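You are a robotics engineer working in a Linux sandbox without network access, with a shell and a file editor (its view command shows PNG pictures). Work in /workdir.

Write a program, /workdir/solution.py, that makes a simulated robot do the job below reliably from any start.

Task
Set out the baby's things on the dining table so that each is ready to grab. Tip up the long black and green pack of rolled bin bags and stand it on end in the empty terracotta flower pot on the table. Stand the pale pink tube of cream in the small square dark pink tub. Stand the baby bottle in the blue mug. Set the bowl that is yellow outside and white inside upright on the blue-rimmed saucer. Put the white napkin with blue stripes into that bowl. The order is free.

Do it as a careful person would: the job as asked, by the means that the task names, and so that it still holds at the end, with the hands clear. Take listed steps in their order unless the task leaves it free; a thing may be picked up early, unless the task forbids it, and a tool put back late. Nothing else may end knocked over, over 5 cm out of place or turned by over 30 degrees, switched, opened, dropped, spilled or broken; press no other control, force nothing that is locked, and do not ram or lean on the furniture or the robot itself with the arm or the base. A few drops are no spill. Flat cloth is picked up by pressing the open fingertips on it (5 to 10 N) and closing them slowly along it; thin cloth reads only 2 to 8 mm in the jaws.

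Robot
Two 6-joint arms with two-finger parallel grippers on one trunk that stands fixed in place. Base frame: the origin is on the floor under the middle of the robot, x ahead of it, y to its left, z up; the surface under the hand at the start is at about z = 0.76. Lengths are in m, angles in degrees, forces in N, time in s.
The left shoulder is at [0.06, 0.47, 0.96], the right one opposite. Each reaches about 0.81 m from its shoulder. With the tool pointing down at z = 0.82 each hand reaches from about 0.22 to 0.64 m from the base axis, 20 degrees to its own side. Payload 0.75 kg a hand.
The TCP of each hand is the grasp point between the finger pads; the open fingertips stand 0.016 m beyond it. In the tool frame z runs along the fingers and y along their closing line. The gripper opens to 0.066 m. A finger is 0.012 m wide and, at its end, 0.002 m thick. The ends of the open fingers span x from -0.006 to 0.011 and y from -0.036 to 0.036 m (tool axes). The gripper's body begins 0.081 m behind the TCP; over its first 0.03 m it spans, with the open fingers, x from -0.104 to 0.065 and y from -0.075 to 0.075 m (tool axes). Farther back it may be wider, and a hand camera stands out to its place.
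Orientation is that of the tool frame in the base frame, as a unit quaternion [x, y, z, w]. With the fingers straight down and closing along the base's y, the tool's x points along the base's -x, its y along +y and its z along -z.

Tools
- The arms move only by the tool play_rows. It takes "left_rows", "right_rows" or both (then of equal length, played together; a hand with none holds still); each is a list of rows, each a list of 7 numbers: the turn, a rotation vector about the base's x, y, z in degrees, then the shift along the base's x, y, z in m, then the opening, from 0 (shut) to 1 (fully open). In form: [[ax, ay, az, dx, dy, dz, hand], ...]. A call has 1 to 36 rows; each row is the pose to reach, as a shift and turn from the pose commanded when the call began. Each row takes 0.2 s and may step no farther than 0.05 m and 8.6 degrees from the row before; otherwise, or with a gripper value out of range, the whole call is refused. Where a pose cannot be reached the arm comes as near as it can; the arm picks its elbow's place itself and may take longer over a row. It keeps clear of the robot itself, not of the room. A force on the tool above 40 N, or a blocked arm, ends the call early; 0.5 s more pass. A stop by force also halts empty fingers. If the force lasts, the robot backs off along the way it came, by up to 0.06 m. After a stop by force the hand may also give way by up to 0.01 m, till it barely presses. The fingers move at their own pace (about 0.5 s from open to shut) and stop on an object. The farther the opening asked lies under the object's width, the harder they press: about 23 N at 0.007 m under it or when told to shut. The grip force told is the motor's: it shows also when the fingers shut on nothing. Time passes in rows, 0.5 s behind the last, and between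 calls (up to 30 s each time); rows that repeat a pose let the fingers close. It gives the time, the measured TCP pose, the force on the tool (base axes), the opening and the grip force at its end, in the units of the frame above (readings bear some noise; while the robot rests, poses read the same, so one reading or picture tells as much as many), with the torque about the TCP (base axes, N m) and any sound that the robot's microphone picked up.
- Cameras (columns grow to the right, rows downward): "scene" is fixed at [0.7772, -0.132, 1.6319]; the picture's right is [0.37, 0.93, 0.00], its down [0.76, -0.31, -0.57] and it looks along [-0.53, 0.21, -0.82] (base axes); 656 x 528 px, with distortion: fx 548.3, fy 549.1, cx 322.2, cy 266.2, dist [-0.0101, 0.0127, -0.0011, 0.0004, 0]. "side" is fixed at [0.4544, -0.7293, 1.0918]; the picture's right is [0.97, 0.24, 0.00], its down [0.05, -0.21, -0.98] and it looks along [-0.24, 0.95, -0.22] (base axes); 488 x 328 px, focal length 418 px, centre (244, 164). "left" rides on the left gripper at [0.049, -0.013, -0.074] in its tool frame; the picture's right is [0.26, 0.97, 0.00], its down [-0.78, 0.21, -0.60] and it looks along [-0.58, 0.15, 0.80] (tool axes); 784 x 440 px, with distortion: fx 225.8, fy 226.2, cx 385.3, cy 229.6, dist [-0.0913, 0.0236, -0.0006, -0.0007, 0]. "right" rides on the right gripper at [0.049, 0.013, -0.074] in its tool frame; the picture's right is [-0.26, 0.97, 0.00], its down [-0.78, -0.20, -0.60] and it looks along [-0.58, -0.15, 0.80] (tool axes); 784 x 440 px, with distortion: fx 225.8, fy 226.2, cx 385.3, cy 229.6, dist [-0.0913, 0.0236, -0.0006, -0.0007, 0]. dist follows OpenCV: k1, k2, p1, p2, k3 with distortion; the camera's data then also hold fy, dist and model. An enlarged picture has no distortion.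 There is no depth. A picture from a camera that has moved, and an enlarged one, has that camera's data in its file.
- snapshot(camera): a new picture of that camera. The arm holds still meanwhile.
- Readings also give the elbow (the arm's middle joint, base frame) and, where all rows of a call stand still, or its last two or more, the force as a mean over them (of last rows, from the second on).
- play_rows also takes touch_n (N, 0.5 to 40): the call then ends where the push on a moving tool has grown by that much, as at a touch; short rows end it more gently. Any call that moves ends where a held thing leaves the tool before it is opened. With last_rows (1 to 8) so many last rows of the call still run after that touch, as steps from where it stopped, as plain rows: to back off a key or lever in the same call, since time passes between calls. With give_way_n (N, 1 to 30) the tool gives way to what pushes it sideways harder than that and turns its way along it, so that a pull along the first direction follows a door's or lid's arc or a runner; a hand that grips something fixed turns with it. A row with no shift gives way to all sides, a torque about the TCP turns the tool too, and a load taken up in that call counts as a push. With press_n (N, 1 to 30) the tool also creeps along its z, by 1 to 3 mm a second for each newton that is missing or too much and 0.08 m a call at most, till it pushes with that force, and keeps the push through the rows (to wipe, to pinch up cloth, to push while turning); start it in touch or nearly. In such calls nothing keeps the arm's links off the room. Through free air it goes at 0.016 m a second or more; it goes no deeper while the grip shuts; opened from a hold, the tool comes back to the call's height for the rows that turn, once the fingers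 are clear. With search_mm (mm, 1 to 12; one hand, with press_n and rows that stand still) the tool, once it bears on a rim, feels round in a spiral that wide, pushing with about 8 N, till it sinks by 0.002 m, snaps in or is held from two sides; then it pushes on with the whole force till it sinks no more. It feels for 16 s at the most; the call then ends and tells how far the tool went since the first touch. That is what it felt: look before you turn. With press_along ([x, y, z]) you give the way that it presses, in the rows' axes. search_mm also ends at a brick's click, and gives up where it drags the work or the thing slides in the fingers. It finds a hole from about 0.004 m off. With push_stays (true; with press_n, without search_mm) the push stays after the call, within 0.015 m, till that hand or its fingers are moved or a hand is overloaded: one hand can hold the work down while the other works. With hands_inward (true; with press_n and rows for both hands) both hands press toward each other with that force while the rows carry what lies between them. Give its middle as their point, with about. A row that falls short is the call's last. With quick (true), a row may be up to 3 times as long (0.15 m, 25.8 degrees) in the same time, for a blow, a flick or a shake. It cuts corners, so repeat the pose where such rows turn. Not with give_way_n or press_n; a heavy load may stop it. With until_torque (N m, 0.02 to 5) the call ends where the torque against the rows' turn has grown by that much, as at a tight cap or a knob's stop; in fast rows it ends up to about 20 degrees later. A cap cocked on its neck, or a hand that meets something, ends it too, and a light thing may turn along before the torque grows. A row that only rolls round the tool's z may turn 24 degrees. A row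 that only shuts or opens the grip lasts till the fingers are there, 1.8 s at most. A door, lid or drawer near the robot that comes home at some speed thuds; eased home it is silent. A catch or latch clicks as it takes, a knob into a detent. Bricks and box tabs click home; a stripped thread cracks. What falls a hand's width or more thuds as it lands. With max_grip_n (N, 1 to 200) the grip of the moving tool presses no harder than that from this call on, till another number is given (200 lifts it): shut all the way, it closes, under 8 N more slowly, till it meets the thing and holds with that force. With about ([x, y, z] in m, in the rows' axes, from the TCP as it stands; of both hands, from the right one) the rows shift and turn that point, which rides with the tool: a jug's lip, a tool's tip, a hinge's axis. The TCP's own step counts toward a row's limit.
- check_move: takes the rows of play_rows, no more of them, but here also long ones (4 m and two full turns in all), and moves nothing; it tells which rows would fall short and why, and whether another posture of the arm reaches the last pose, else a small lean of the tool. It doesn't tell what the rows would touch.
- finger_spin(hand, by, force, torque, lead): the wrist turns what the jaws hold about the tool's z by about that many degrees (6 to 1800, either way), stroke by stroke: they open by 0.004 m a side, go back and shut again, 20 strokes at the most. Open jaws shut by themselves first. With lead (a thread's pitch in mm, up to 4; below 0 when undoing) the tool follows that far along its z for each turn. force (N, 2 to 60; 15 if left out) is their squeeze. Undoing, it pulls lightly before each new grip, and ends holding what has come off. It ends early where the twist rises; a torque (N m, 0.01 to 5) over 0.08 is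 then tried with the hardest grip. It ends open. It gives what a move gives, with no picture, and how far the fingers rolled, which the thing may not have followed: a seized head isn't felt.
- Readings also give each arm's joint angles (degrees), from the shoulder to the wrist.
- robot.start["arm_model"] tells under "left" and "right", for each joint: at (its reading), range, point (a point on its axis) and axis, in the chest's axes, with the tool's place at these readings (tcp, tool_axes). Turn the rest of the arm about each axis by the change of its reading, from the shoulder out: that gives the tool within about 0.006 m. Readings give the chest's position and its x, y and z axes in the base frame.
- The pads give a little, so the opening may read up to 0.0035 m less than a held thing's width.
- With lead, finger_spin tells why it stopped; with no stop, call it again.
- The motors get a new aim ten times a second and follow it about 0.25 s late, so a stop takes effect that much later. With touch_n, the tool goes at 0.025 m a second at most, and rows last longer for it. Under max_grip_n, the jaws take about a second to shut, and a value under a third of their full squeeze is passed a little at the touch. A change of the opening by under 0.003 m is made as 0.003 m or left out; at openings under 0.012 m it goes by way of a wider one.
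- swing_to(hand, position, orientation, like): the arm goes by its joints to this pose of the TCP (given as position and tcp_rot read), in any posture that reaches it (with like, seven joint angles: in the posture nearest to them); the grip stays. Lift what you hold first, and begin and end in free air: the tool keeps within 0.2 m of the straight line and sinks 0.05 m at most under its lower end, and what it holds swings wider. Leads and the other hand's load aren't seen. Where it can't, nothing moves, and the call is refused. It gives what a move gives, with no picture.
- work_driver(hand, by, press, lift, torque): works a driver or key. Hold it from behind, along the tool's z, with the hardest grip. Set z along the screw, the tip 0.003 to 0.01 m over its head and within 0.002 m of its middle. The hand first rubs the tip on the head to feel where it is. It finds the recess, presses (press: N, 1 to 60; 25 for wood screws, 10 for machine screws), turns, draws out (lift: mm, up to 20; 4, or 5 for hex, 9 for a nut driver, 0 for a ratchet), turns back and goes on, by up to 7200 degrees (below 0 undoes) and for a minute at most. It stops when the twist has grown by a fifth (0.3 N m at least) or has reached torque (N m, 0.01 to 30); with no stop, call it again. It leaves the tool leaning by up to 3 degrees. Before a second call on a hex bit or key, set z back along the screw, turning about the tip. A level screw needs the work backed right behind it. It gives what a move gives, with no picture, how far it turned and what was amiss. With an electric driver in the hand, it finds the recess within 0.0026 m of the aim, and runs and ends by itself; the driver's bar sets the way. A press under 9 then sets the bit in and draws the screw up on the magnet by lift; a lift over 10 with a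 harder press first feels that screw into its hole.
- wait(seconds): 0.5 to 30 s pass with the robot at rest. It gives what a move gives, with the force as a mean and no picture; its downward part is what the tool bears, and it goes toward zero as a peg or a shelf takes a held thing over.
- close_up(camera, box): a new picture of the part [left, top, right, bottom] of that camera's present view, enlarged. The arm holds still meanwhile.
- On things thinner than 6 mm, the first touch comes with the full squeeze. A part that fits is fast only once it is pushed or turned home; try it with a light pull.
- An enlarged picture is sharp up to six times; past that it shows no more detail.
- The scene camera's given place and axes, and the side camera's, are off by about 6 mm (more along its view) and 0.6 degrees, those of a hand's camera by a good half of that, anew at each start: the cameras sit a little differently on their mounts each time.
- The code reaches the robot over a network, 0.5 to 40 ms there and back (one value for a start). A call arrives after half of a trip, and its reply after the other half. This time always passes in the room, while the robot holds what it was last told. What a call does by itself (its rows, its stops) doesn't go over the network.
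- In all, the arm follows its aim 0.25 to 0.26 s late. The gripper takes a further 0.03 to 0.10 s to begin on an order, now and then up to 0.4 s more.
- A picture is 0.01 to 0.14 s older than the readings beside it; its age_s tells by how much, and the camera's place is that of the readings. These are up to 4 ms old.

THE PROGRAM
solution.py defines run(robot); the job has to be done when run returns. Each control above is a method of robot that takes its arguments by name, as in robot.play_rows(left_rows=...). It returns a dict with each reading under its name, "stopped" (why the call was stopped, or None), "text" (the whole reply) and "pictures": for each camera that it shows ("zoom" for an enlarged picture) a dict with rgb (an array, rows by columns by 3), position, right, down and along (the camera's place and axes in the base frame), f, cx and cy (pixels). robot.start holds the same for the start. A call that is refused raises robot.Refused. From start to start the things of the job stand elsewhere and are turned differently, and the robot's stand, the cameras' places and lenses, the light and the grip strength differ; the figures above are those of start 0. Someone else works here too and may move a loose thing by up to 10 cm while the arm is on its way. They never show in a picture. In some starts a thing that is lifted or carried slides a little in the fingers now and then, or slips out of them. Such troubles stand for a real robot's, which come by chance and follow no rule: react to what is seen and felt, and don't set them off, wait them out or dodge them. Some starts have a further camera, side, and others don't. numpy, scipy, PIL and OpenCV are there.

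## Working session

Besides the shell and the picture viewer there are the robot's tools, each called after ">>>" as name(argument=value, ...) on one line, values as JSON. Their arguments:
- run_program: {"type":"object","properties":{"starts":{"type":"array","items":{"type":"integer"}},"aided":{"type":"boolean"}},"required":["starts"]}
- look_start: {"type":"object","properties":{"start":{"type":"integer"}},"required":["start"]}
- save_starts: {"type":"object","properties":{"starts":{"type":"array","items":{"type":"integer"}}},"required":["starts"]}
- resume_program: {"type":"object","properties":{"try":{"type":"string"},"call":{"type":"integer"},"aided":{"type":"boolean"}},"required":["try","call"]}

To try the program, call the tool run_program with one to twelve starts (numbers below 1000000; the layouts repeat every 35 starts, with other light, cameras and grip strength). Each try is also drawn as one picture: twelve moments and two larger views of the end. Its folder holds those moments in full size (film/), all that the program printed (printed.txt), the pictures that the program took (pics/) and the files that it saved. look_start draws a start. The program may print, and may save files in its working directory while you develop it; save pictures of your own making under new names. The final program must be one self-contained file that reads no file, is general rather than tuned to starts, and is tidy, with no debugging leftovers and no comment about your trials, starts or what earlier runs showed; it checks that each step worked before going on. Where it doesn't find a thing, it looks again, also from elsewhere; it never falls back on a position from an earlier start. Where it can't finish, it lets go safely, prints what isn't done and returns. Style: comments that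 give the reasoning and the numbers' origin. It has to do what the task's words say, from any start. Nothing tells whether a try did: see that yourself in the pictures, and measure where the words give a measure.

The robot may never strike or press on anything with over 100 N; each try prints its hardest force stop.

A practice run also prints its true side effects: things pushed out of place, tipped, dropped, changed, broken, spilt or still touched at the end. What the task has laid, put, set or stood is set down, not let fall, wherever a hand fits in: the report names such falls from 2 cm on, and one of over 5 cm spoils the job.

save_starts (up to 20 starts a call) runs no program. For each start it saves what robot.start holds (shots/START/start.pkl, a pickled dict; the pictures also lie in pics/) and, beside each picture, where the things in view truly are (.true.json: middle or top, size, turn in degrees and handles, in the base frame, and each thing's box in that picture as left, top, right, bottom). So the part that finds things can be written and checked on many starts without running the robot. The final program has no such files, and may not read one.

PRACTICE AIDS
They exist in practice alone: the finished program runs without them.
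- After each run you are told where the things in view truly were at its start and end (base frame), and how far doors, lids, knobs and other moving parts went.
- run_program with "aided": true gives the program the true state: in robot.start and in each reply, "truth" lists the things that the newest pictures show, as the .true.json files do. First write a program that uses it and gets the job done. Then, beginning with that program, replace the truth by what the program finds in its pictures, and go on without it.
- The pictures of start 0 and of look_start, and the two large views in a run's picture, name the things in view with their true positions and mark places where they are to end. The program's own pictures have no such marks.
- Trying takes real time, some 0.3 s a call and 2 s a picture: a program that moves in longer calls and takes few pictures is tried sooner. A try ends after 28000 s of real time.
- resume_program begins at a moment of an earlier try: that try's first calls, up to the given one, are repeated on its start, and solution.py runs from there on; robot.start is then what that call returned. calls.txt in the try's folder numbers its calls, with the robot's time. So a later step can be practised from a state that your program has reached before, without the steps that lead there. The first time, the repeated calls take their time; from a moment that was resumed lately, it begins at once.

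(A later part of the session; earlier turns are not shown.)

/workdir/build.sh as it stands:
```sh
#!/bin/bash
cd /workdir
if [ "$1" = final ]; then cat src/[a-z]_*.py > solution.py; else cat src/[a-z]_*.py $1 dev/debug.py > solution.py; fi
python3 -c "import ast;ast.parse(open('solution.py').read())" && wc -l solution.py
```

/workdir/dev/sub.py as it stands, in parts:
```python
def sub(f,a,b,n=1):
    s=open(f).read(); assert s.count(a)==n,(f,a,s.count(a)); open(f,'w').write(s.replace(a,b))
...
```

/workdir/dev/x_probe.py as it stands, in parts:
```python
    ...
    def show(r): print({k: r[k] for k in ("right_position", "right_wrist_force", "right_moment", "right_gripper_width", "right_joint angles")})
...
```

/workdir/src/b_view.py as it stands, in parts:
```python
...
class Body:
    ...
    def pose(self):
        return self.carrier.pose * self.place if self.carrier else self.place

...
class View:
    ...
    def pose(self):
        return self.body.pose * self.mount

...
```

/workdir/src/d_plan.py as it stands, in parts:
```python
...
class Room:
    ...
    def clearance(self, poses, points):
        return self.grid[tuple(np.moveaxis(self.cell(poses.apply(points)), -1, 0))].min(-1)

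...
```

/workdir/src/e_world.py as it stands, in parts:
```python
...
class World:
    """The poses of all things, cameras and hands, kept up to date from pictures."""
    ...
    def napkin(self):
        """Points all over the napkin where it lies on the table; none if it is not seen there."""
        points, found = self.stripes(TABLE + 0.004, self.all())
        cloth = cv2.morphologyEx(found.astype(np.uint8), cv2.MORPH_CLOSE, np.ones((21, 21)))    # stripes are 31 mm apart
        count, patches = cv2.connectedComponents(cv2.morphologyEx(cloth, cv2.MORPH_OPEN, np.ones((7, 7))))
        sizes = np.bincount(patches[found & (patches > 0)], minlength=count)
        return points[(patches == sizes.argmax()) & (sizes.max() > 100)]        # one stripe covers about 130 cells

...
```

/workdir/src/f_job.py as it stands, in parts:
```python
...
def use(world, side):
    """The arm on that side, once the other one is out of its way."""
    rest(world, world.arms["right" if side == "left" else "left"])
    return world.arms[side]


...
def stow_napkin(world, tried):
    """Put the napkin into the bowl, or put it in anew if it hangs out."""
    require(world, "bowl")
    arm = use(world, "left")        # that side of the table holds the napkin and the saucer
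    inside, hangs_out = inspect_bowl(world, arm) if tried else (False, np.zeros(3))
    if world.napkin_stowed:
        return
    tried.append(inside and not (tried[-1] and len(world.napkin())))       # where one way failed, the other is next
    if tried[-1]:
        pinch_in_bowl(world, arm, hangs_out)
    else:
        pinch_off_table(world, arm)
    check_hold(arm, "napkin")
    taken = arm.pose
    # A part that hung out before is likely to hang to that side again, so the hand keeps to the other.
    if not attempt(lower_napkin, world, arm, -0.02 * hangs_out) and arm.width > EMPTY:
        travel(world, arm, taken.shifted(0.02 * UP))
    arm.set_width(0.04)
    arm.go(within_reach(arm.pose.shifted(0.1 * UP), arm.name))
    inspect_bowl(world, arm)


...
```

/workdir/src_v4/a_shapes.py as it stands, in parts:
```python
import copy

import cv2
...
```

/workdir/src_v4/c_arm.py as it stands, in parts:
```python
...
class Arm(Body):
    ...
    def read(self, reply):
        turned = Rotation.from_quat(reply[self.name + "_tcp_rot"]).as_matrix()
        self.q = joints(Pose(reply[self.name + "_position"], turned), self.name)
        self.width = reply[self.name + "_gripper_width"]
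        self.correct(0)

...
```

```bash
cd /workdir && rm -rf src_v5 && cp -r src src_v5 && cat dev/sub.py && python3 - <<'E'
import sys; sys.path.insert(0,'dev')
from sub import *
sub(A,'import copy\n','''"""Set out the baby's things: pack into the pot, tube into the tub, bottle into the mug, bowl onto
the saucer, napkin into the bowl.

Each thing is known by its shape and colours. Its pose is found by laying its outline on the edges in the
pictures; the same fit corrects the cameras and the hands, which lie some way from where they are read.
Grips and routes are chosen by their clearance. The hand looks again before it closes and before it lets
go, and a step that fails is taken up anew from what the pictures then show.
"""
import copy
''')
sub(F,'''    arm = use(world, "left")        # that side of the table holds the napkin and the saucer
''','''    arm = use(world, "left" if np.vstack([world.things["bowl"].pose.p, world.napkin()])[:, 1].mean() > 0 else "right")
''')
E
awk 'length>128 {print FILENAME": "FNR": "length}' src/*.py
cat > dev/x_noside.py <<'E'


_init0 = World.__init__
def _init1(self, robot):
    _init0(self, robot)
    self.cameras = self.cameras[:1]
World.__init__ = _init1
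E
./build.sh dev/x_noside.py
```

```text
def sub(f,a,b,n=1):
    s=open(f).read(); assert s.count(a)==n,(f,a,s.count(a)); open(f,'w').write(s.replace(a,b))
A,B,C,D,E,F=['/workdir/src/'+x for x in('a_shapes.py','b_view.py','c_arm.py','d_plan.py','e_world.py','f_job.py')]
src/b_view.py: 16: 129
src/b_view.py: 206: 129
src/b_view.py: 230: 130
src/d_plan.py: 6: 131
src/d_plan.py: 121: 130
src/d_plan.py: 246: 132
src/d_plan.py: 254: 129
src/f_job.py: 215: 129
1739 solution.py
```

>>> run_program(starts=[80,81,82,83,84,85,87,88,89,93,97,100], aided=true)

```text
start 80: the program ran to its end; ended at 322 s after 203 calls; force stops 0; side effects: none; picture: runs/031_start80/film.png
truly, at the start (base frame, m): roll of bin bags middle [0.229, 0.16, 0.786], turned -90.0 degrees; flower pot top [0.37, 0.16, 0.767], turned -90.0 degrees; hand cream tube middle [0.238, 0.03, 0.815], turned -178.0 degrees; pink caddy top [0.356, 0.023, 0.764], turned -136.0 degrees; baby bottle middle [0.235, -0.161, 0.842], turned -163.0 degrees; tea mug top [0.396, -0.137, 0.765], turned 175.0 degrees; breakfast bowl middle [0.564, 0.11, 0.793], turned -168.0 degrees; saucer middle [0.269, 0.376, 0.769], turned -89.0 degrees; napkin middle [0.431, 0.421, 0.762], its own corners [[0.347, 0.47, 0.76], [0.347, 0.47, 0.761], [0.346, 0.469, 0.761], [0.347, 0.47, 0.761]], 28% lying open; flower pot middle [0.37, 0.16, 0.814], turned -90.0 degrees; tea mug middle [0.382, -0.136, 0.805], turned 175.0 degrees; sponge caddy middle [0.356, 0.023, 0.792], turned -136.0 degrees; tissue middle [0.375, 0.545, 0.837], its own corners [[0.286, 0.588, 0.828], [0.296, 0.481, 0.837], [0.465, 0.503, 0.828], [0.455, 0.608, 0.836]], 84% lying open; pompom toy middle [0.584, 0.441, 0.79]; tissue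 box middle [0.375, 0.545, 0.794], turned -90.0 degrees; charm magnet middle [0.42, 0.694, 1.017], turned 0.0 degrees
truly, at the end (base frame, m): roll of bin bags middle [0.384, 0.173, 0.857], turned -110.0 degrees; hand cream tube middle [0.358, 0.022, 0.819], turned 173.0 degrees; pink caddy top [0.356, 0.023, 0.764], turned -136.0 degrees; baby bottle middle [0.396, -0.137, 0.854], turned -154.0 degrees; breakfast bowl middle [0.271, 0.377, 0.8], turned 67.0 degrees; saucer middle [0.269, 0.376, 0.769], turned -89.0 degrees; napkin middle [0.267, 0.368, 0.798], its own corners [[0.251, 0.4, 0.789], [0.249, 0.384, 0.774], [0.215, 0.352, 0.864], [0.305, 0.411, 0.796]], 13% lying open; flower pot middle [0.37, 0.16, 0.814], turned -90.0 degrees; tissue middle [0.375, 0.545, 0.837], its own corners [[0.286, 0.588, 0.828], [0.296, 0.481, 0.837], [0.465, 0.503, 0.828], [0.455, 0.608, 0.836]], 84% lying open; charm magnet middle [0.22, 0.694, 1.023], turned 0.0 degrees; tea mug middle [0.382, -0.136, 0.805], turned 175.0 degrees; charm magnet middle [0.275, 0.694, 1.042], turned 0.0 degrees; tissue box middle [0.375, 0.545, 0.794], turned -90.0 degrees; charm magnet middle [0.34, 0.694, 1.023], turned 0.0 degrees; sponge caddy middle [0.356, 0.023, 0.792], turned -136.0 degrees; tea towel middle [0.238, 0.756, 1.124], its own corners [[0.139, 0.693, 1.121], [0.146, 0.693, 1.123], [0.144, 0.695, 1.123], [0.143, 0.706, 1.126]], 27% lying open
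Trouble: stopped in row 10 (left hand): the held thing left the tool; the commanded pose is now the measured one
All five things are set out.

start 81: the program ran to its end; ended at 271 s after 172 calls; force stops 0; side effects: none; picture: runs/031_start81/film.png
truly, at the start (base frame, m): roll of bin bags middle [0.312, 0.146, 0.786], turned 86.0 degrees; flower pot top [0.42, 0.16, 0.767], turned -90.0 degrees; hand cream tube middle [0.304, -0.052, 0.815], turned 32.0 degrees; pink caddy top [0.411, 0.024, 0.764], turned 74.0 degrees; baby bottle middle [0.289, -0.167, 0.842], turned 67.0 degrees; tea mug top [0.436, -0.143, 0.765], turned 88.0 degrees; breakfast bowl middle [0.601, 0.137, 0.793], turned -97.0 degrees; saucer middle [0.305, 0.39, 0.769], turned 174.0 degrees; napkin middle [0.481, 0.421, 0.762], its own corners [[0.397, 0.47, 0.76], [0.397, 0.47, 0.761], [0.396, 0.469, 0.761], [0.397, 0.47, 0.761]], 28% lying open; flower pot middle [0.42, 0.16, 0.814], turned -90.0 degrees; sponge caddy middle [0.411, 0.024, 0.792], turned 74.0 degrees; tea mug middle [0.436, -0.129, 0.805], turned 88.0 degrees; tissue middle [0.425, 0.545, 0.837], its own corners [[0.336, 0.588, 0.828], [0.346, 0.481, 0.837], [0.515, 0.503, 0.828], [0.505, 0.608, 0.836]], 84% lying open; tissue box middle [0.425, 0.545, 0.794], turned -90.0 degrees; pompom toy middle [0.634, 0.441, 0.79]
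truly, at the end (base frame, m): roll of bin bags middle [0.406, 0.173, 0.853], turned -52.0 degrees; hand cream tube middle [0.411, 0.025, 0.819], turned 35.0 degrees; pink caddy top [0.411, 0.024, 0.764], turned 74.0 degrees; baby bottle middle [0.442, -0.139, 0.854], turned 45.0 degrees; tea mug top [0.436, -0.143, 0.765], turned 89.0 degrees; breakfast bowl middle [0.305, 0.391, 0.8], turned 113.0 degrees; saucer middle [0.305, 0.39, 0.769], turned 174.0 degrees; napkin middle [0.313, 0.405, 0.796], its own corners [[0.281, 0.439, 0.803], [0.272, 0.432, 0.805], [0.281, 0.425, 0.793], [0.273, 0.416, 0.822]], 9% lying open; flower pot middle [0.417, 0.16, 0.814], turned -94.0 degrees; tissue middle [0.425, 0.545, 0.837], its own corners [[0.336, 0.588, 0.828], [0.346, 0.481, 0.837], [0.515, 0.503, 0.828], [0.505, 0.608, 0.836]], 84% lying open; tissue box middle [0.425, 0.545, 0.794], turned -90.0 degrees; tea mug middle [0.436, -0.129, 0.805], turned 89.0 degrees; charm magnet middle [0.39, 0.694, 1.023], turned 0.0 degrees
All five things are set out.

start 82: the program ran to its end; ended at 283 s after 178 calls; force stops 0; side effects: none; picture: runs/031_start82/film.png
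truly, at the start (base frame, m): roll of bin bags middle [0.279, 0.16, 0.786], turned -90.0 degrees; flower pot top [0.401, 0.15, 0.767], turned -4.0 degrees; hand cream tube middle [0.296, -0.04, 0.815], turned -24.0 degrees; pink caddy top [0.424, 0.025, 0.764], turned -83.0 degrees; baby bottle middle [0.287, -0.15, 0.842], turned -61.0 degrees; tea mug top [0.418, -0.142, 0.765], turned 154.0 degrees; breakfast bowl middle [0.591, 0.056, 0.793], turned -99.0 degrees; saucer middle [0.316, 0.385, 0.769], turned 4.0 degrees; napkin middle [0.481, 0.421, 0.762], its own corners [[0.397, 0.47, 0.76], [0.397, 0.47, 0.761], [0.396, 0.469, 0.761], [0.397, 0.47, 0.761]], 28% lying open; tea mug middle [0.405, -0.136, 0.805], turned 154.0 degrees; sponge caddy middle [0.424, 0.025, 0.792], turned -83.0 degrees; flower pot middle [0.401, 0.15, 0.814], turned -4.0 degrees; tissue middle [0.425, 0.545, 0.837], its own corners [[0.336, 0.588, 0.828], [0.346, 0.481, 0.837], [0.514, 0.503, 0.828], [0.504, 0.608, 0.836]], 84% lying open; tissue box middle [0.425, 0.545, 0.794], turned -90.0 degrees; pompom toy middle [0.634, 0.441, 0.79]; charm magnet middle [0.325, 0.694, 1.042], turned 0.0 degrees
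truly, at the end (base frame, m): roll of bin bags middle [0.383, 0.132, 0.86], turned 39.0 degrees; flower pot top [0.4, 0.15, 0.767], turned -2.0 degrees; hand cream tube middle [0.425, 0.025, 0.819], turned 4.0 degrees; baby bottle middle [0.425, -0.137, 0.854], turned -78.0 degrees; tea mug top [0.419, -0.142, 0.765], turned 154.0 degrees; breakfast bowl middle [0.317, 0.386, 0.8], turned 178.0 degrees; saucer middle [0.316, 0.385, 0.769], turned 4.0 degrees; napkin middle [0.307, 0.384, 0.793], its own corners [[0.337, 0.432, 0.798], [0.322, 0.418, 0.774], [0.303, 0.366, 0.774], [0.293, 0.432, 0.798]], 12% lying open; charm magnet middle [0.27, 0.694, 1.023], turned 0.0 degrees; flower pot middle [0.4, 0.15, 0.814], turned -2.0 degrees; charm magnet middle [0.325, 0.694, 1.042], turned 0.0 degrees; tea mug middle [0.406, -0.136, 0.805], turned 154.0 degrees; tissue middle [0.425, 0.545, 0.837], its own corners [[0.336, 0.588, 0.828], [0.346, 0.481, 0.837], [0.514, 0.503, 0.828], [0.504, 0.608, 0.836]], 84% lying open; charm magnet middle [0.39, 0.694, 1.023], turned 0.0 degrees; tissue box middle [0.425, 0.545, 0.794], turned -90.0 degrees
All five things are set out.

start 83: the program ran to its end; ended at 245 s after 161 calls; force stops 0; side effects: none; picture: runs/031_start83/film.png
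truly, at the start (base frame, m): roll of bin bags middle [0.294, 0.086, 0.786], turned 85.0 degrees; flower pot top [0.42, 0.11, 0.767], turned -90.0 degrees; hand cream tube middle [0.31, -0.091, 0.815], turned -114.0 degrees; pink caddy top [0.461, -0.02, 0.764], turned 99.0 degrees; baby bottle middle [0.323, -0.178, 0.842], turned -40.0 degrees; tea mug top [0.457, -0.166, 0.765], turned 139.0 degrees; breakfast bowl middle [0.596, 0.063, 0.793], turned 173.0 degrees; saucer middle [0.32, 0.3, 0.769], turned -90.0 degrees; napkin middle [0.481, 0.371, 0.762], its own corners [[0.397, 0.42, 0.76], [0.397, 0.42, 0.761], [0.396, 0.419, 0.761], [0.397, 0.42, 0.761]], 28% lying open; flower pot middle [0.42, 0.11, 0.814], turned -90.0 degrees; tea mug middle [0.446, -0.157, 0.805], turned 139.0 degrees; tissue middle [0.425, 0.495, 0.837], its own corners [[0.336, 0.538, 0.828], [0.346, 0.431, 0.837], [0.514, 0.453, 0.828], [0.504, 0.558, 0.836]], 84% lying open; sponge caddy middle [0.461, -0.02, 0.792], turned 99.0 degrees; tissue box middle [0.425, 0.495, 0.794], turned -90.0 degrees; pompom toy middle [0.634, 0.391, 0.79]; charm magnet middle [0.39, 0.644, 1.023], turned 0.0 degrees
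truly, at the end (base frame, m): roll of bin bags middle [0.433, 0.091, 0.861], turned 107.0 degrees; flower pot top [0.42, 0.11, 0.767], turned -90.0 degrees; hand cream tube middle [0.461, -0.019, 0.819], turned -50.0 degrees; pink caddy top [0.461, -0.02, 0.764], turned 99.0 degrees; baby bottle middle [0.457, -0.165, 0.854], turned -50.0 degrees; tea mug top [0.457, -0.166, 0.765], turned 139.0 degrees; breakfast bowl middle [0.328, 0.297, 0.8], turned 50.0 degrees; saucer middle [0.32, 0.3, 0.769], turned -90.0 degrees; napkin middle [0.33, 0.3, 0.793], its own corners [[0.333, 0.345, 0.796], [0.352, 0.32, 0.784], [0.336, 0.338, 0.829], [0.33, 0.34, 0.832]], 12% lying open; charm magnet middle [0.27, 0.644, 1.023], turned 0.0 degrees; charm magnet middle [0.325, 0.644, 1.042], turned 0.0 degrees; tissue middle [0.425, 0.495, 0.837], its own corners [[0.336, 0.538, 0.828], [0.346, 0.431, 0.837], [0.514, 0.453, 0.828], [0.504, 0.558, 0.836]], 84% lying open; charm magnet middle [0.39, 0.644, 1.023], turned 0.0 degrees; flower pot middle [0.42, 0.11, 0.814], turned -90.0 degrees; tissue box middle [0.425, 0.495, 0.794], turned -90.0 degrees; tea mug middle [0.446, -0.157, 0.805], turned 139.0 degrees
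All five things are set out.

start 84: the program ran to its end; ended at 389 s after 222 calls; force stops 0; side effects: none; picture: runs/031_start84/film.png
truly, at the start (base frame, m): roll of bin bags middle [0.233, 0.123, 0.786], turned -101.0 degrees; flower pot top [0.452, 0.233, 0.767], turned 23.0 degrees; hand cream tube middle [0.266, -0.035, 0.815], turned -92.0 degrees; pink caddy top [0.365, 0.008, 0.764], turned 74.0 degrees; baby bottle middle [0.285, -0.142, 0.842], turned 101.0 degrees; tea mug top [0.399, -0.143, 0.765], turned 105.0 degrees; breakfast bowl middle [0.527, 0.052, 0.793], turned -109.0 degrees; saucer middle [0.27, 0.35, 0.769], turned -90.0 degrees; napkin middle [0.431, 0.421, 0.762], its own corners [[0.347, 0.47, 0.76], [0.347, 0.47, 0.761], [0.346, 0.469, 0.761], [0.347, 0.47, 0.761]], 28% lying open; sponge caddy middle [0.365, 0.008, 0.792], turned 74.0 degrees; tea mug middle [0.395, -0.129, 0.805], turned 105.0 degrees; flower pot middle [0.452, 0.233, 0.814], turned 23.0 degrees; tissue middle [0.375, 0.545, 0.837], its own corners [[0.286, 0.588, 0.828], [0.296, 0.481, 0.837], [0.465, 0.503, 0.828], [0.455, 0.608, 0.836]], 84% lying open; charm magnet middle [0.275, 0.694, 1.042], turned 0.0 degrees; charm magnet middle [0.34, 0.694, 1.023], turned 0.0 degrees; charm magnet middle [0.22, 0.694, 1.023], turned 0.0 degrees
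truly, at the end (base frame, m): roll of bin bags middle [0.472, 0.242, 0.86], turned -132.0 degrees; flower pot top [0.452, 0.233, 0.767], turned 22.0 degrees; hand cream tube middle [0.368, 0.009, 0.819], turned -89.0 degrees; pink caddy top [0.365, 0.008, 0.764], turned 74.0 degrees; baby bottle middle [0.401, -0.142, 0.854], turned 80.0 degrees; tea mug top [0.398, -0.143, 0.765], turned 106.0 degrees; breakfast bowl middle [0.268, 0.349, 0.8], turned -11.0 degrees; saucer middle [0.27, 0.35, 0.769], turned -90.0 degrees; napkin middle [0.271, 0.356, 0.784], its own corners [[0.249, 0.363, 0.774], [0.236, 0.356, 0.774], [0.239, 0.375, 0.786], [0.24, 0.32, 0.793]], 7% lying open; charm magnet middle [0.22, 0.694, 1.023], turned 0.0 degrees; tissue middle [0.375, 0.545, 0.837], its own corners [[0.286, 0.588, 0.828], [0.296, 0.481, 0.837], [0.465, 0.503, 0.828], [0.455, 0.608, 0.836]], 84% lying open; charm magnet middle [0.275, 0.694, 1.042], turned 0.0 degrees; flower pot middle [0.452, 0.233, 0.814], turned 22.0 degrees; tea mug middle [0.395, -0.129, 0.805], turned 106.0 degrees; tissue box middle [0.375, 0.545, 0.794], turned -90.0 degrees; charm magnet middle [0.34, 0.694, 1.023], turned 0.0 degrees
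Trouble: the napkin is not in the fingers
Trouble: stopped in row 4 (left hand): the held thing left the tool; the commanded pose is now the measured one
All five things are set out.

start 85: the program ran to its end; ended at 310 s after 185 calls; force stops 0; side effects: none; picture: runs/031_start85/film.png
truly, at the start (base frame, m): roll of bin bags middle [0.238, 0.146, 0.786], turned -99.0 degrees; flower pot top [0.471, 0.209, 0.767], turned 118.0 degrees; hand cream tube middle [0.245, 0.006, 0.815], turned -4.0 degrees; pink caddy top [0.398, 0.037, 0.764], turned -3.0 degrees; baby bottle middle [0.266, -0.099, 0.842], turned -14.0 degrees; tea mug top [0.402, -0.089, 0.765], turned -81.0 degrees; breakfast bowl middle [0.55, 0.038, 0.793], turned 93.0 degrees; saucer middle [0.27, 0.35, 0.769], turned -90.0 degrees; napkin middle [0.431, 0.421, 0.762], its own corners [[0.347, 0.47, 0.76], [0.347, 0.47, 0.761], [0.346, 0.469, 0.761], [0.347, 0.47, 0.761]], 28% lying open; tea mug middle [0.404, -0.103, 0.805], turned -81.0 degrees; sponge caddy middle [0.398, 0.037, 0.792], turned -3.0 degrees; flower pot middle [0.471, 0.209, 0.814], turned 118.0 degrees; tissue middle [0.375, 0.545, 0.837], its own corners [[0.286, 0.588, 0.828], [0.296, 0.481, 0.837], [0.464, 0.503, 0.828], [0.454, 0.608, 0.836]], 84% lying open; tissue box middle [0.375, 0.545, 0.794], turned -90.0 degrees; pompom toy middle [0.584, 0.441, 0.79]
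truly, at the end (base frame, m): roll of bin bags middle [0.449, 0.198, 0.859], turned 30.0 degrees; flower pot top [0.471, 0.209, 0.767], turned 118.0 degrees; hand cream tube middle [0.4, 0.036, 0.819], turned -5.0 degrees; baby bottle middle [0.402, -0.089, 0.854], turned -18.0 degrees; tea mug top [0.402, -0.089, 0.765], turned -81.0 degrees; breakfast bowl middle [0.268, 0.349, 0.8], turned -41.0 degrees; saucer middle [0.27, 0.35, 0.769], turned -90.0 degrees; napkin middle [0.278, 0.355, 0.79], its own corners [[0.299, 0.387, 0.796], [0.273, 0.399, 0.797], [0.307, 0.383, 0.799], [0.276, 0.405, 0.817]], 11% lying open; charm magnet middle [0.22, 0.694, 1.023], turned 0.0 degrees; tissue middle [0.375, 0.545, 0.837], its own corners [[0.286, 0.588, 0.828], [0.296, 0.481, 0.837], [0.464, 0.503, 0.828], [0.454, 0.608, 0.836]], 84% lying open; charm magnet middle [0.275, 0.694, 1.042], turned 0.0 degrees; tissue box middle [0.375, 0.545, 0.794], turned -90.0 degrees; flower pot middle [0.471, 0.209, 0.814], turned 118.0 degrees; charm magnet middle [0.34, 0.694, 1.023], turned 0.0 degrees; tea mug middle [0.404, -0.103, 0.805], turned -81.0 degrees; tea towel middle [0.238, 0.756, 1.124], its own corners [[0.139, 0.693, 1.121], [0.146, 0.693, 1.123], [0.144, 0.695, 1.123], [0.143, 0.706, 1.126]], 27% lying open
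Trouble: stopped in row 4 (left hand): the held thing left the tool; the commanded pose is now the measured one
All five things are set out.

start 87: the program ran to its end; ended at 376 s after 242 calls; force stops 0; side effects: none; picture: runs/031_start87/film.png
truly, at the start (base frame, m): roll of bin bags middle [0.229, 0.11, 0.786], turned -90.0 degrees; flower pot top [0.37, 0.11, 0.767], turned -90.0 degrees; hand cream tube middle [0.281, -0.105, 0.815], turned -17.0 degrees; pink caddy top [0.307, -0.036, 0.764], turned 91.0 degrees; baby bottle middle [0.254, -0.207, 0.842], turned 116.0 degrees; tea mug top [0.465, -0.123, 0.765], turned -65.0 degrees; breakfast bowl middle [0.511, 0.017, 0.793], turned -89.0 degrees; saucer middle [0.27, 0.3, 0.769], turned -90.0 degrees; napkin middle [0.431, 0.371, 0.762], its own corners [[0.347, 0.42, 0.76], [0.347, 0.42, 0.761], [0.346, 0.419, 0.761], [0.347, 0.42, 0.761]], 28% lying open; sponge caddy middle [0.307, -0.036, 0.792], turned 91.0 degrees; flower pot middle [0.37, 0.11, 0.814], turned -90.0 degrees; tea mug middle [0.471, -0.136, 0.805], turned -65.0 degrees
truly, at the end (base frame, m): roll of bin bags middle [0.39, 0.122, 0.861], turned -154.0 degrees; flower pot top [0.37, 0.11, 0.767], turned -90.0 degrees; hand cream tube middle [0.307, -0.034, 0.819], turned -29.0 degrees; pink caddy top [0.307, -0.036, 0.764], turned 91.0 degrees; baby bottle middle [0.464, -0.122, 0.854], turned 123.0 degrees; tea mug top [0.465, -0.123, 0.765], turned -65.0 degrees; breakfast bowl middle [0.271, 0.297, 0.8], turned 175.0 degrees; saucer middle [0.27, 0.3, 0.769], turned -90.0 degrees; napkin middle [0.269, 0.304, 0.79], its own corners [[0.311, 0.283, 0.791], [0.264, 0.316, 0.774], [0.305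, 0.325, 0.791], [0.312, 0.34, 0.83]], 12% lying open; charm magnet middle [0.22, 0.644, 1.023], turned 0.0 degrees; charm magnet middle [0.275, 0.644, 1.042], turned 0.0 degrees; tissue middle [0.375, 0.495, 0.837], its own corners [[0.286, 0.538, 0.828], [0.296, 0.431, 0.837], [0.464, 0.453, 0.828], [0.454, 0.558, 0.836]], 84% lying open; charm magnet middle [0.34, 0.644, 1.023], turned 0.0 degrees; tissue box middle [0.375, 0.495, 0.794], turned -90.0 degrees; flower pot middle [0.37, 0.11, 0.814], turned -90.0 degrees; tea towel middle [0.238, 0.706, 1.124], its own corners [[0.139, 0.643, 1.121], [0.146, 0.643, 1.123], [0.144, 0.645, 1.123], [0.143, 0.656, 1.126]], 27% lying open
Trouble: stopped in row 6 (right hand): the held thing left the tool; the commanded pose is now the measured one
All five things are set out.

start 88: the program ran to its end; ended at 453 s after 244 calls; force stops 0; side effects: none; picture: runs/031_start88/film.png
truly, at the start (base frame, m): roll of bin bags middle [0.229, 0.11, 0.786], turned -90.0 degrees; flower pot top [0.348, 0.131, 0.767], turned -77.0 degrees; hand cream tube middle [0.317, -0.134, 0.815], turned 13.0 degrees; pink caddy top [0.371, -0.024, 0.764], turned 102.0 degrees; baby bottle middle [0.243, -0.116, 0.842], turned 106.0 degrees; tea mug top [0.507, -0.142, 0.765], turned 62.0 degrees; breakfast bowl middle [0.572, 0.136, 0.793], turned 90.0 degrees; saucer middle [0.253, 0.29, 0.769], turned -86.0 degrees; napkin middle [0.431, 0.371, 0.762], its own corners [[0.347, 0.42, 0.76], [0.347, 0.42, 0.761], [0.346, 0.419, 0.761], [0.347, 0.42, 0.761]], 28% lying open; sponge caddy middle [0.371, -0.024, 0.792], turned 102.0 degrees; flower pot middle [0.348, 0.131, 0.814], turned -77.0 degrees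; tea mug middle [0.514, -0.129, 0.805], turned 62.0 degrees; tissue middle [0.375, 0.495, 0.837], its own corners [[0.286, 0.538, 0.828], [0.296, 0.431, 0.837], [0.464, 0.453, 0.828], [0.455, 0.558, 0.836]], 84% lying open; tissue box middle [0.375, 0.495, 0.794], turned -90.0 degrees; charm magnet middle [0.34, 0.644, 1.023], turned 0.0 degrees; charm magnet middle [0.275, 0.644, 1.042], turned 0.0 degrees
truly, at the end (base frame, m): roll of bin bags middle [0.337, 0.109, 0.86], turned -118.0 degrees; hand cream tube middle [0.371, -0.022, 0.819], turned -66.0 degrees; pink caddy top [0.371, -0.024, 0.764], turned 102.0 degrees; baby bottle middle [0.507, -0.142, 0.854], turned 89.0 degrees; tea mug top [0.507, -0.142, 0.765], turned 62.0 degrees; breakfast bowl middle [0.25, 0.288, 0.8], turned -14.0 degrees; saucer middle [0.253, 0.29, 0.769], turned -86.0 degrees; napkin middle [0.243, 0.285, 0.793], its own corners [[0.232, 0.302, 0.777], [0.278, 0.303, 0.774], [0.217, 0.257, 0.792], [0.267, 0.325, 0.788]], 12% lying open; charm magnet middle [0.22, 0.644, 1.023], turned 0.0 degrees; charm magnet middle [0.275, 0.644, 1.042], turned 0.0 degrees; tissue middle [0.375, 0.495, 0.837], its own corners [[0.286, 0.538, 0.828], [0.296, 0.431, 0.837], [0.464, 0.453, 0.828], [0.455, 0.558, 0.836]], 84% lying open; flower pot middle [0.348, 0.131, 0.814], turned -76.0 degrees; charm magnet middle [0.34, 0.644, 1.023], turned 0.0 degrees; tissue box middle [0.375, 0.495, 0.794], turned -90.0 degrees; tea towel middle [0.238, 0.706, 1.124], its own corners [[0.139, 0.643, 1.121], [0.146, 0.643, 1.123], [0.144, 0.645, 1.123], [0.143, 0.656, 1.126]], 27% lying open; charm magnet middle [0.42, 0.644, 1.017], turned 0.0 degrees
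Trouble: the pack does not stay in place
All five things are set out.

start 89: the program ran to its end; ended at 450 s after 284 calls; force stops 0; side effects: none; picture: runs/031_start89/film.png
truly, at the start (base frame, m): roll of bin bags middle [0.223, 0.094, 0.786], turned 87.0 degrees; flower pot top [0.376, 0.171, 0.767], turned -94.0 degrees; hand cream tube middle [0.304, -0.045, 0.815], turned 4.0 degrees; pink caddy top [0.359, 0.032, 0.764], turned -111.0 degrees; baby bottle middle [0.231, -0.136, 0.842], turned -30.0 degrees; tea mug top [0.422, -0.112, 0.765], turned 10.0 degrees; breakfast bowl middle [0.538, 0.138, 0.793], turned -107.0 degrees; saucer middle [0.257, 0.349, 0.769], turned 176.0 degrees; napkin middle [0.431, 0.421, 0.762], its own corners [[0.347, 0.47, 0.76], [0.347, 0.47, 0.761], [0.346, 0.469, 0.761], [0.347, 0.47, 0.761]], 28% lying open; sponge caddy middle [0.359, 0.032, 0.792], turned -111.0 degrees; tea mug middle [0.436, -0.11, 0.805], turned 10.0 degrees; flower pot middle [0.376, 0.171, 0.814], turned -94.0 degrees
truly, at the end (base frame, m): roll of bin bags middle [0.389, 0.19, 0.861], turned 58.0 degrees; hand cream tube middle [0.359, 0.03, 0.819], turned 11.0 degrees; pink caddy top [0.359, 0.032, 0.764], turned -111.0 degrees; baby bottle middle [0.423, -0.111, 0.854], turned -53.0 degrees; tea mug top [0.422, -0.112, 0.765], turned 10.0 degrees; breakfast bowl middle [0.255, 0.348, 0.8], turned -173.0 degrees; saucer middle [0.257, 0.349, 0.769], turned 176.0 degrees; napkin middle [0.258, 0.347, 0.79], its own corners [[0.289, 0.362, 0.785], [0.282, 0.371, 0.782], [0.291, 0.368, 0.789], [0.265, 0.404, 0.824]], 12% lying open; flower pot middle [0.375, 0.172, 0.814], turned -97.0 degrees; charm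 magnet middle [0.22, 0.694, 1.023], turned 0.0 degrees; tissue middle [0.375, 0.545, 0.837], its own corners [[0.286, 0.588, 0.828], [0.296, 0.481, 0.837], [0.465, 0.503, 0.828], [0.455, 0.608, 0.836]], 84% lying open; charm magnet middle [0.275, 0.694, 1.042], turned 0.0 degrees; tissue box middle [0.375, 0.545, 0.794], turned -90.0 degrees; charm magnet middle [0.34, 0.694, 1.023], turned 0.0 degrees; tea mug middle [0.436, -0.11, 0.805], turned 10.0 degrees; tea towel middle [0.238, 0.756, 1.124], its own corners [[0.139, 0.693, 1.121], [0.146, 0.693, 1.123], [0.144, 0.695, 1.123], [0.143, 0.706, 1.126]], 27% lying open
Trouble: stopped in row 5 (right hand): the held thing left the tool; the commanded pose is now the measured one
Trouble: stopped in row 6 (left hand): the held thing left the tool; the commanded pose is now the measured one
All five things are set out.

start 93: the program ran to its end; ended at 267 s after 172 calls; force stops 0; side effects: none; picture: runs/031_start93/film.png
truly, at the start (base frame, m): roll of bin bags middle [0.296, 0.076, 0.786], turned 81.0 degrees; flower pot top [0.41, 0.104, 0.767], turned -92.0 degrees; hand cream tube middle [0.309, -0.064, 0.815], turned 164.0 degrees; pink caddy top [0.429, -0.056, 0.764], turned 70.0 degrees; baby bottle middle [0.283, -0.158, 0.842], turned 99.0 degrees; tea mug top [0.382, -0.182, 0.765], turned -29.0 degrees; breakfast bowl middle [0.593, 0.14, 0.793], turned -110.0 degrees; saucer middle [0.306, 0.285, 0.769], turned -83.0 degrees; napkin middle [0.481, 0.371, 0.762], its own corners [[0.397, 0.42, 0.76], [0.397, 0.42, 0.761], [0.396, 0.419, 0.761], [0.397, 0.42, 0.761]], 28% lying open; tea mug middle [0.395, -0.189, 0.805], turned -29.0 degrees; sponge caddy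 middle [0.429, -0.056, 0.792], turned 70.0 degrees; flower pot middle [0.41, 0.104, 0.814], turned -92.0 degrees; tissue middle [0.425, 0.495, 0.837], its own corners [[0.336, 0.538, 0.828], [0.346, 0.431, 0.837], [0.514, 0.453, 0.828], [0.505, 0.558, 0.836]], 84% lying open
truly, at the end (base frame, m): roll of bin bags middle [0.426, 0.086, 0.861], turned 108.0 degrees; hand cream tube middle [0.436, -0.055, 0.819], turned 174.0 degrees; pink caddy top [0.429, -0.056, 0.764], turned 70.0 degrees; baby bottle middle [0.382, -0.182, 0.854], turned 88.0 degrees; tea mug top [0.382, -0.182, 0.765], turned -29.0 degrees; breakfast bowl middle [0.307, 0.283, 0.8], turned -157.0 degrees; saucer middle [0.306, 0.285, 0.769], turned -83.0 degrees; napkin middle [0.309, 0.288, 0.793], its own corners [[0.329, 0.319, 0.797], [0.325, 0.316, 0.79], [0.343, 0.318, 0.8], [0.319, 0.333, 0.8]], 11% lying open; charm magnet middle [0.27, 0.644, 1.023], turned 0.0 degrees; charm magnet middle [0.325, 0.644, 1.042], turned 0.0 degrees; tea mug middle [0.395, -0.189, 0.805], turned -29.0 degrees; tissue middle [0.425, 0.495, 0.837], its own corners [[0.336, 0.538, 0.828], [0.346, 0.431, 0.837], [0.514, 0.453, 0.828], [0.505, 0.558, 0.836]], 84% lying open; charm magnet middle [0.39, 0.644, 1.023], turned 0.0 degrees; tea towel middle [0.288, 0.706, 1.124], its own corners [[0.189, 0.643, 1.121], [0.196, 0.643, 1.123], [0.194, 0.645, 1.123], [0.193, 0.656, 1.126]], 27% lying open; flower pot middle [0.411, 0.104, 0.814], turned -94.0 degrees; tissue box middle [0.425, 0.495, 0.794], turned -90.0 degrees
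All five things are set out.

start 97: the program ran to its end; ended at 356 s after 253 calls; force stops 0; side effects: none; picture: runs/031_start97/film.png
truly, at the start (base frame, m): roll of bin bags middle [0.218, 0.122, 0.786], turned -90.0 degrees; flower pot top [0.372, 0.096, 0.767], turned 104.0 degrees; hand cream tube middle [0.246, -0.065, 0.815], turned 93.0 degrees; pink caddy top [0.34, -0.03, 0.764], turned -90.0 degrees; baby bottle middle [0.247, -0.143, 0.842], turned -172.0 degrees; tea mug top [0.375, -0.135, 0.765], turned -172.0 degrees; breakfast bowl middle [0.551, 0.041, 0.793], turned -59.0 degrees; saucer middle [0.27, 0.3, 0.769], turned -90.0 degrees; napkin middle [0.431, 0.371, 0.762], its own corners [[0.347, 0.42, 0.76], [0.347, 0.42, 0.761], [0.346, 0.419, 0.761], [0.347, 0.42, 0.761]], 28% lying open; tea mug middle [0.361, -0.137, 0.805], turned -172.0 degrees; sponge caddy middle [0.34, -0.03, 0.792], turned -90.0 degrees; flower pot middle [0.372, 0.096, 0.814], turned 104.0 degrees; tissue middle [0.375, 0.495, 0.837], its own corners [[0.286, 0.538, 0.828], [0.296, 0.431, 0.837], [0.464, 0.453, 0.828], [0.454, 0.558, 0.836]], 84% lying open; tissue box middle [0.375, 0.495, 0.794], turned -90.0 degrees; charm magnet middle [0.34, 0.644, 1.023], turned 0.0 degrees; charm magnet middle [0.275, 0.644, 1.042], turned 0.0 degrees
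truly, at the end (base frame, m): roll of bin bags middle [0.394, 0.097, 0.861], turned -175.0 degrees; flower pot top [0.372, 0.096, 0.767], turned 104.0 degrees; hand cream tube middle [0.342, -0.032, 0.819], turned 100.0 degrees; pink caddy top [0.34, -0.03, 0.764], turned -90.0 degrees; baby bottle middle [0.374, -0.133, 0.854], turned -146.0 degrees; tea mug top [0.375, -0.135, 0.765], turned -172.0 degrees; breakfast bowl middle [0.271, 0.299, 0.8], turned -177.0 degrees; saucer middle [0.27, 0.3, 0.769], turned -90.0 degrees; napkin middle [0.277, 0.299, 0.792], its own corners [[0.309, 0.32, 0.791], [0.303, 0.309, 0.785], [0.267, 0.353, 0.804], [0.301, 0.352, 0.833]], 13% lying open; charm magnet middle [0.22, 0.644, 1.023], turned 0.0 degrees; charm magnet middle [0.275, 0.644, 1.042], turned 0.0 degrees; tissue middle [0.375, 0.495, 0.837], its own corners [[0.286, 0.538, 0.828], [0.296, 0.431, 0.837], [0.464, 0.453, 0.828], [0.454, 0.558, 0.836]], 84% lying open; charm magnet middle [0.34, 0.644, 1.023], turned 0.0 degrees; tea mug middle [0.361, -0.137, 0.805], turned -172.0 degrees; tissue box middle [0.375, 0.495, 0.794], turned -90.0 degrees; flower pot middle [0.372, 0.096, 0.814], turned 104.0 degrees
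Trying again: the bottle would not line up with the mug
Trying again: the bottle would not line up with the mug
All five things are set out.

start 100: the program ran to its end; ended at 339 s after 199 calls; force stops 0; side effects: none; picture: runs/031_start100/film.png
truly, at the start (base frame, m): roll of bin bags middle [0.282, 0.099, 0.786], turned -84.0 degrees; flower pot top [0.417, 0.126, 0.767], turned -155.0 degrees; hand cream tube middle [0.296, -0.041, 0.815], turned -110.0 degrees; pink caddy top [0.39, -0.03, 0.764], turned -90.0 degrees; baby bottle middle [0.329, -0.154, 0.842], turned -96.0 degrees; tea mug top [0.499, -0.113, 0.765], turned -21.0 degrees; breakfast bowl middle [0.605, 0.127, 0.793], turned -8.0 degrees; saucer middle [0.32, 0.3, 0.769], turned -90.0 degrees; napkin middle [0.481, 0.371, 0.762], its own corners [[0.397, 0.42, 0.76], [0.397, 0.42, 0.761], [0.396, 0.419, 0.761], [0.397, 0.42, 0.761]], 28% lying open; sponge caddy middle [0.39, -0.03, 0.792], turned -90.0 degrees; flower pot middle [0.417, 0.126, 0.814], turned -155.0 degrees; tea mug middle [0.512, -0.118, 0.805], turned -21.0 degrees; tissue middle [0.425, 0.495, 0.837], its own corners [[0.336, 0.538, 0.828], [0.346, 0.431, 0.837], [0.514, 0.453, 0.828], [0.505, 0.558, 0.836]], 84% lying open
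truly, at the end (base frame, m): roll of bin bags middle [0.439, 0.127, 0.861], turned 175.0 degrees; flower pot top [0.417, 0.127, 0.767], turned -156.0 degrees; hand cream tube middle [0.388, -0.029, 0.819], turned -140.0 degrees; pink caddy top [0.39, -0.03, 0.764], turned -90.0 degrees; baby bottle middle [0.5, -0.112, 0.854], turned 123.0 degrees; tea mug top [0.499, -0.113, 0.765], turned -22.0 degrees; breakfast bowl middle [0.319, 0.298, 0.8], turned -89.0 degrees; saucer middle [0.32, 0.3, 0.769], turned -90.0 degrees; napkin middle [0.32, 0.31, 0.793], its own corners [[0.368, 0.292, 0.797], [0.356, 0.334, 0.804], [0.352, 0.349, 0.836], [0.349, 0.352, 0.839]], 11% lying open; charm magnet middle [0.27, 0.644, 1.023], turned 0.0 degrees; charm magnet middle [0.325, 0.644, 1.042], turned 0.0 degrees; tissue middle [0.425, 0.495, 0.837], its own corners [[0.336, 0.538, 0.828], [0.346, 0.431, 0.837], [0.514, 0.453, 0.828], [0.505, 0.558, 0.836]], 84% lying open; charm magnet middle [0.39, 0.644, 1.023], turned 0.0 degrees; flower pot middle [0.417, 0.127, 0.814], turned -156.0 degrees; tea towel middle [0.288, 0.706, 1.124], its own corners [[0.189, 0.643, 1.121], [0.196, 0.643, 1.123], [0.194, 0.645, 1.123], [0.193, 0.656, 1.126]], 27% lying open; tissue box middle [0.425, 0.495, 0.794], turned -90.0 degrees
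Trouble: stopped in row 5 (right hand): the held thing left the tool; the commanded pose is now the measured one
All five things are set out.
```

```bash
cd /workdir && cat dev/L.py | head -30; grep -n "PRINT" runs/031_start88/log.txt runs/031_start97/log.txt; python3 dev/L.py 031_start97 0 400 --bottle | cut -c1-260 | head -70
```

```text
#!/usr/bin/env python3
"""condensed log: L.py run [t0 t1] [-m]"""
import sys,re
a=[x for x in sys.argv[1:] if not x.startswith('-')]; t0,t1=(float(a[1]),float(a[2])) if len(a)>2 else (0,1e9)
for l in open(f'/workdir/runs/{a[0]}/log.txt'):
    l=l.rstrip()
    try: t=float(l.split()[0])
    except: print(l); continue
    if not t0<=t<=t1: continue
    if '  move' in l and '-m' not in sys.argv: continue
    if '-s' in sys.argv and (' look ' in l or ' width' in l or 'kept' in l or 'hand_over' in l): continue
    l=re.sub(r'np.float64|array','',l); l=re.sub(r'\s+',' ',l); l=re.sub(r'\[ ','[',l); l=re.sub(r'shift \[[^\]]*\]','',l)
    if '-a' not in sys.argv:
        parts=l.split(' | ')
        if ' look ' in l: l=re.sub(r'hand by \[[^\]]*\]','',parts[0])+' '.join(' | '+re.sub(r' sup.*','',p) for p in parts[1:] if any(k in p.split()[0] for k in sys.argv[1:] +[x[2:] for x in sys.argv if x.startswith('--')]) or abs(max(map(float,re.findall(r'-?[\d.]+',re.search(r'\[(.*?)\]',p)[1])),key=abs))>5)+' '+' '.join(re.findall(r'sup \w+ [\d./]+',l) if '-u' in sys.argv else [])
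    print(l[:260])
runs/031_start88/log.txt:101:220.3 #116 PRINT Trouble: the pack does not stay in place
runs/031_start88/log.txt:220:451.6 #244 PRINT All five things are set out.
runs/031_start97/log.txt:67:111.4 #88 PRINT Trying again: the bottle would not line up with the mug
runs/031_start97/log.txt:94:143.8 #121 PRINT Trying again: the bottle would not line up with the mug
runs/031_start97/log.txt:202:353.2 #253 PRINT All five things are set out.
 6.8 #3 MOUNT 2 [2.7 -1.4 -4.3] 0.97
 13.9 #6 MOUNT 2 [-0.8 1.1 -2.1] 0.88
 17.5 #10 survey pot 0.82 tub 0.75 tissue box 0.61 mug 0.64 tube 0.71 bottle 0.76 saucer 0.90 bowl 0.70 pack 0.66
 17.5 #10 PLAN tube left cost 5.9 (([3.2, -49.9, -86.6]), ([0., 0., 92.]), ([-50. , 0. , -86.6]), (0.056))
 29.1 #14 look 1 left  [-9.6 -2.7 -2.1]  
 31.1 #17 look 2 left  [0.9 -0.5 0.1]  
 33.0 #20 look 3 left  [0.2 0.1 0.1]  
 40.2 #24 width 0 -> 24.4 force 12.1 hand moved [-1. 0.4 0.2]
 41.9 #27 look 4 left  [0.7 0.2 0. ]  
 46.9 #30 look 5 left  [-1.3 -0.7 -0.1]  
 49.4 #33 look 6 left  [0.8 0.6 0.4]  
 56.2 #37 width 56 -> 56.2 force 0.1 hand moved [0.6 -0.8 -1.4]
 58.4 #40 look 7 left  [-0.3 0.6 0.3]  
 58.4 #40 PLAN bottle right cost 3.1 (([-0., -0., -100.]), ([0., 0., 124.]), ([0., 0., -100.]), (0.066))
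 73.8 #46 look 8 right  [0.6 -1.7 3.7]  
 75.8 #49 look 9 right  [0. -0.1 0.4]  
 77.8 #52 look 10 right  [0.2 -0.1 0.5]  
 81.6 #54 width 0 -> 48.5 force 19.8 hand moved [-0.1 0.1 -0.3]
 83.3 #57 look 11 right  [0.1 -0. -0.1]  | bottle* err [-0.5 0.6 -0.7] tilt 1/1 z 0.863 
 88.4 #60 look 12 right  [-0.6 0.2 1.2]  | bottle* err [-2.1 -0.6 -0.4] tilt 1/1 z 0.958 
 91.3 #64 look 13 right  [-0.1 0.1 -0.3]  | bottle* err [-1.4 -0.2 -0.6] tilt 0/1 z 0.946 
 93.4 #67 look 14 right  [-0.1 -0.2 0.3]  | bottle* err [-0.8 -5. 0.6] tilt 6/0 z 0.919 
 96.7 #71 look 15 right  [0.2 -0. -0.1]  | bottle* err [-1.1 -0. -1. ] tilt 6/6 z 0.946 
 99.5 #75 look 16 right  [-0.1 -0.1 -0.3]  | bottle* err [-1.8 -0.6 -1.1] tilt 0/1 z 0.944 
101.5 #78 look 17 right  [-0.4 -0.1 0. ]  | bottle* err [-0.9 -4.9 0.2] tilt 7/1 z 0.919 
104.9 #82 look 18 right  [0.4 0.2 -0.4]  | bottle* err [-1.5 -0.3 -1.5] tilt 6/7 z 0.945 
108.0 #86 look 19 right  [0.1 -0.1 0.1]  | bottle* err [-1.8 -0.5 -1.2] tilt 0/1 z 0.945 
111.4 #88 PRINT Trying again: the bottle would not line up with the mug
113.1 #91 look 20 right  [0.1 -0. -0.1]  | bottle* err [-2. -0.9 -1.4] tilt 1/2 z 0.949 
116.2 #94 look 21 right  [0.1 0. 0.1]  | bottle* err [-1.3 -0.2 -1.1] tilt 0/1 z 0.954 
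119.5 #98 seek bottle 0.38 0.1s kept
119.5 #98 look 22 right  [0.3 0.1 0.1]  | bottle* err [4.8 -6.6 -0. ] tilt 13/0 z 0.924 
124.2 #101 seek bottle 0.38 0.2s ->0.54 by [-12.9 12.1 -2. ] tilt 12
124.2 #101 look 23 right  [-0.6 0.3 0.5]  | bottle* err [-1.9 0.1 -1.1] tilt 12/12 z 0.949 
128.2 #104 look 24 right  [0. -0.2 -0.5]  | bottle* err [-1.6 0.3 -1. ] tilt 0/1 z 0.955 
131.7 #108 look 25 right  [0.2 -0.4 0.7]  | bottle* err [-0.3 -4.9 0.4] tilt 7/1 z 0.920 
135.2 #112 look 26 right  [-0.2 0.4 -0.2]  | bottle* err [-1.3 -0.2 -1.9] tilt 7/7 z 0.948 
138.2 #116 look 27 right  [0.2 -0.3 -0.1]  | bottle* err [-1.4 -0.5 -1.3] tilt 0/0 z 0.945 
140.4 #119 look 28 right  [-0.2 -0.4 0.6]  | bottle* err [-0. -4.8 0.4] tilt 7/1 z 0.919 
143.8 #121 PRINT Trying again: the bottle would not line up with the mug
145.6 #124 look 29 right  [0.2 0.1 -0.3]  | bottle* err [-1.6 -0.5 -0.6] tilt 7/7 z 0.975 
148.7 #127 look 30 right  [-0.1 0.2 -0.2]  | bottle* err [-2.3 -0.4 -1.4] tilt 1/1 z 0.961 
152.3 #131 seek mug 0.49 0.4s kept
152.3 #131 look 31 right  [0.3 -0.2 0.5]  | bottle* err [-0.2 -0.2 -0.7] tilt 2/0 z 0.919 
159.8 #135 width 66 -> 65.9 force 0.0 hand moved [0.7 0.3 -5.3]
161.9 #138 look 32 right  [0.3 0. 0.3]  | bottle* err [-1.6 0.3 -0.1] tilt 2/2 z 0.854 
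161.9 #138 PLAN pack left cost 259.0 (([-25.9, -0.2, -96.6]), ([0., 0., 143.]), ([-68.3, -18.3, -70.7]), (0.066))
185.3 #144 look 33 left  [-0.8 -2. -0.1]  | bottle* err [-1. 0.4 -0.8] tilt 2/2 z 0.854 
187.4 #147 look 34 left  [0.3 -0.2 -0.2]  | bottle* err [-1. 0.1 -1.3] tilt 2/2 z 0.854 
189.4 #150 look 35 left  [0.5 0.1 1. ]  | bottle* err [-0.8 0.1 -1.2] tilt 2/2 z 0.854 
194.4 #153 width 0 -> 48.8 force 14.8 hand moved [0.2 -0.1 0.1]
198.4 #155 width 60 -> 59.6 force 0.0 hand moved [0.4 0.4 0.1]
200.5 #158 look 36 left  [0.1 -0.6 -1.8]  | bottle* err [-1.4 0.2 -1.4] tilt 2/2 z 0.854 
200.5 #158 PLAN pack left cost 9.6 (([0.2, -0.7, -100. ]), ([0., 0., 143.]), ([-70.7, 0. , -70.7]), (0.066))
205.3 #161 look 37 left  [0.4 2.9 -1.2]  | bottle* err [-1.6 0.2 -0.9] tilt 2/2 z 0.854 
207.3 #164 look 38 left  [-0.1 0.1 0.2]  | bottle* err [-1.7 0.2 -1.1] tilt 2/2 z 0.854 
209.3 #167 look 39 left  [0.4 -0.1 0.6]  | bottle* err [-1.7 0.2 -1. ] tilt 2/2 z 0.854 
214.0 #169 width 0 -> 47.0 force 7.9 hand moved [-0.8 1. -1.6]
219.7 #172 width 0 -> 46.6 force 24.6 hand moved [0.4 0. 0.1]
219.7 #174 look 40 left  [-0.3 0.8 0.5]  | bottle* err [-1.9 0.3 -0.9] tilt 2/2 z 0.854  | pack* err [5.3 -4.1 2. ] tilt 31/65 z 0.848 
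219.7 #174 route cost 58.8
227.5 #178 look 41 left  [-1.4 -2.3 -0.2]  | bottle* err [-0.8 0.3 -0.9] tilt 2/2 z 0.854 
230.5 #182 look 42 left  [0.1 0.9 -0.9]  | tissue box err [3.2 -0.2 8.2] tilt 0/0 z 0.794  | bottle* err [-1.1 0.3 -0.8] tilt 2/2 z 0.854 
233.7 #186 look 43 left  [0.1 0.7 -0.1]  | tissue box err [3.2 -0.2 8.2] tilt 0/0 z 0.794  | bottle* err [-1. 0.2 -0.7] tilt 2/2 z 0.854 
240.9 #189 width 66 -> 65.9 force 0.1 hand moved [1.5 0.1 0.4]
243.0 #192 look 44 left  [0.2 1.3 -0.4]  | bottle* err [-1.5 0.3 -0.7] tilt 2/2 z 0.854  | pack* err [2.5 -5.7 0.5] tilt 11/79 z 0.861 
243.0 #192 PLAN bowl left cost 4.4 (([20.7, -29.9, -93.1]), ([10.6, 60.1, 56. ]), ([20.9, -30.7, -92.9]), (0.036))
254.5 #197 seek pack 0.34 1.4s ->0.55 by [-11.3 9.4 -3.7] tilt 19
254.5 #197 look 45 left  [1.7 -2.3 4.4]  | bottle* err [-0.8 0. -0.3] tilt 2/2 z 0.854  | pack* err [-7.9 3.4 -2.4] tilt 20/79 z 0.861 
254.5 #197 PLAN bowl left cost 4.9 (([20.7, -29.9, -93.2]), ([10.6, 60.1, 56. ]), ([20.9, -30.7, -92.9]), (0.036))
```

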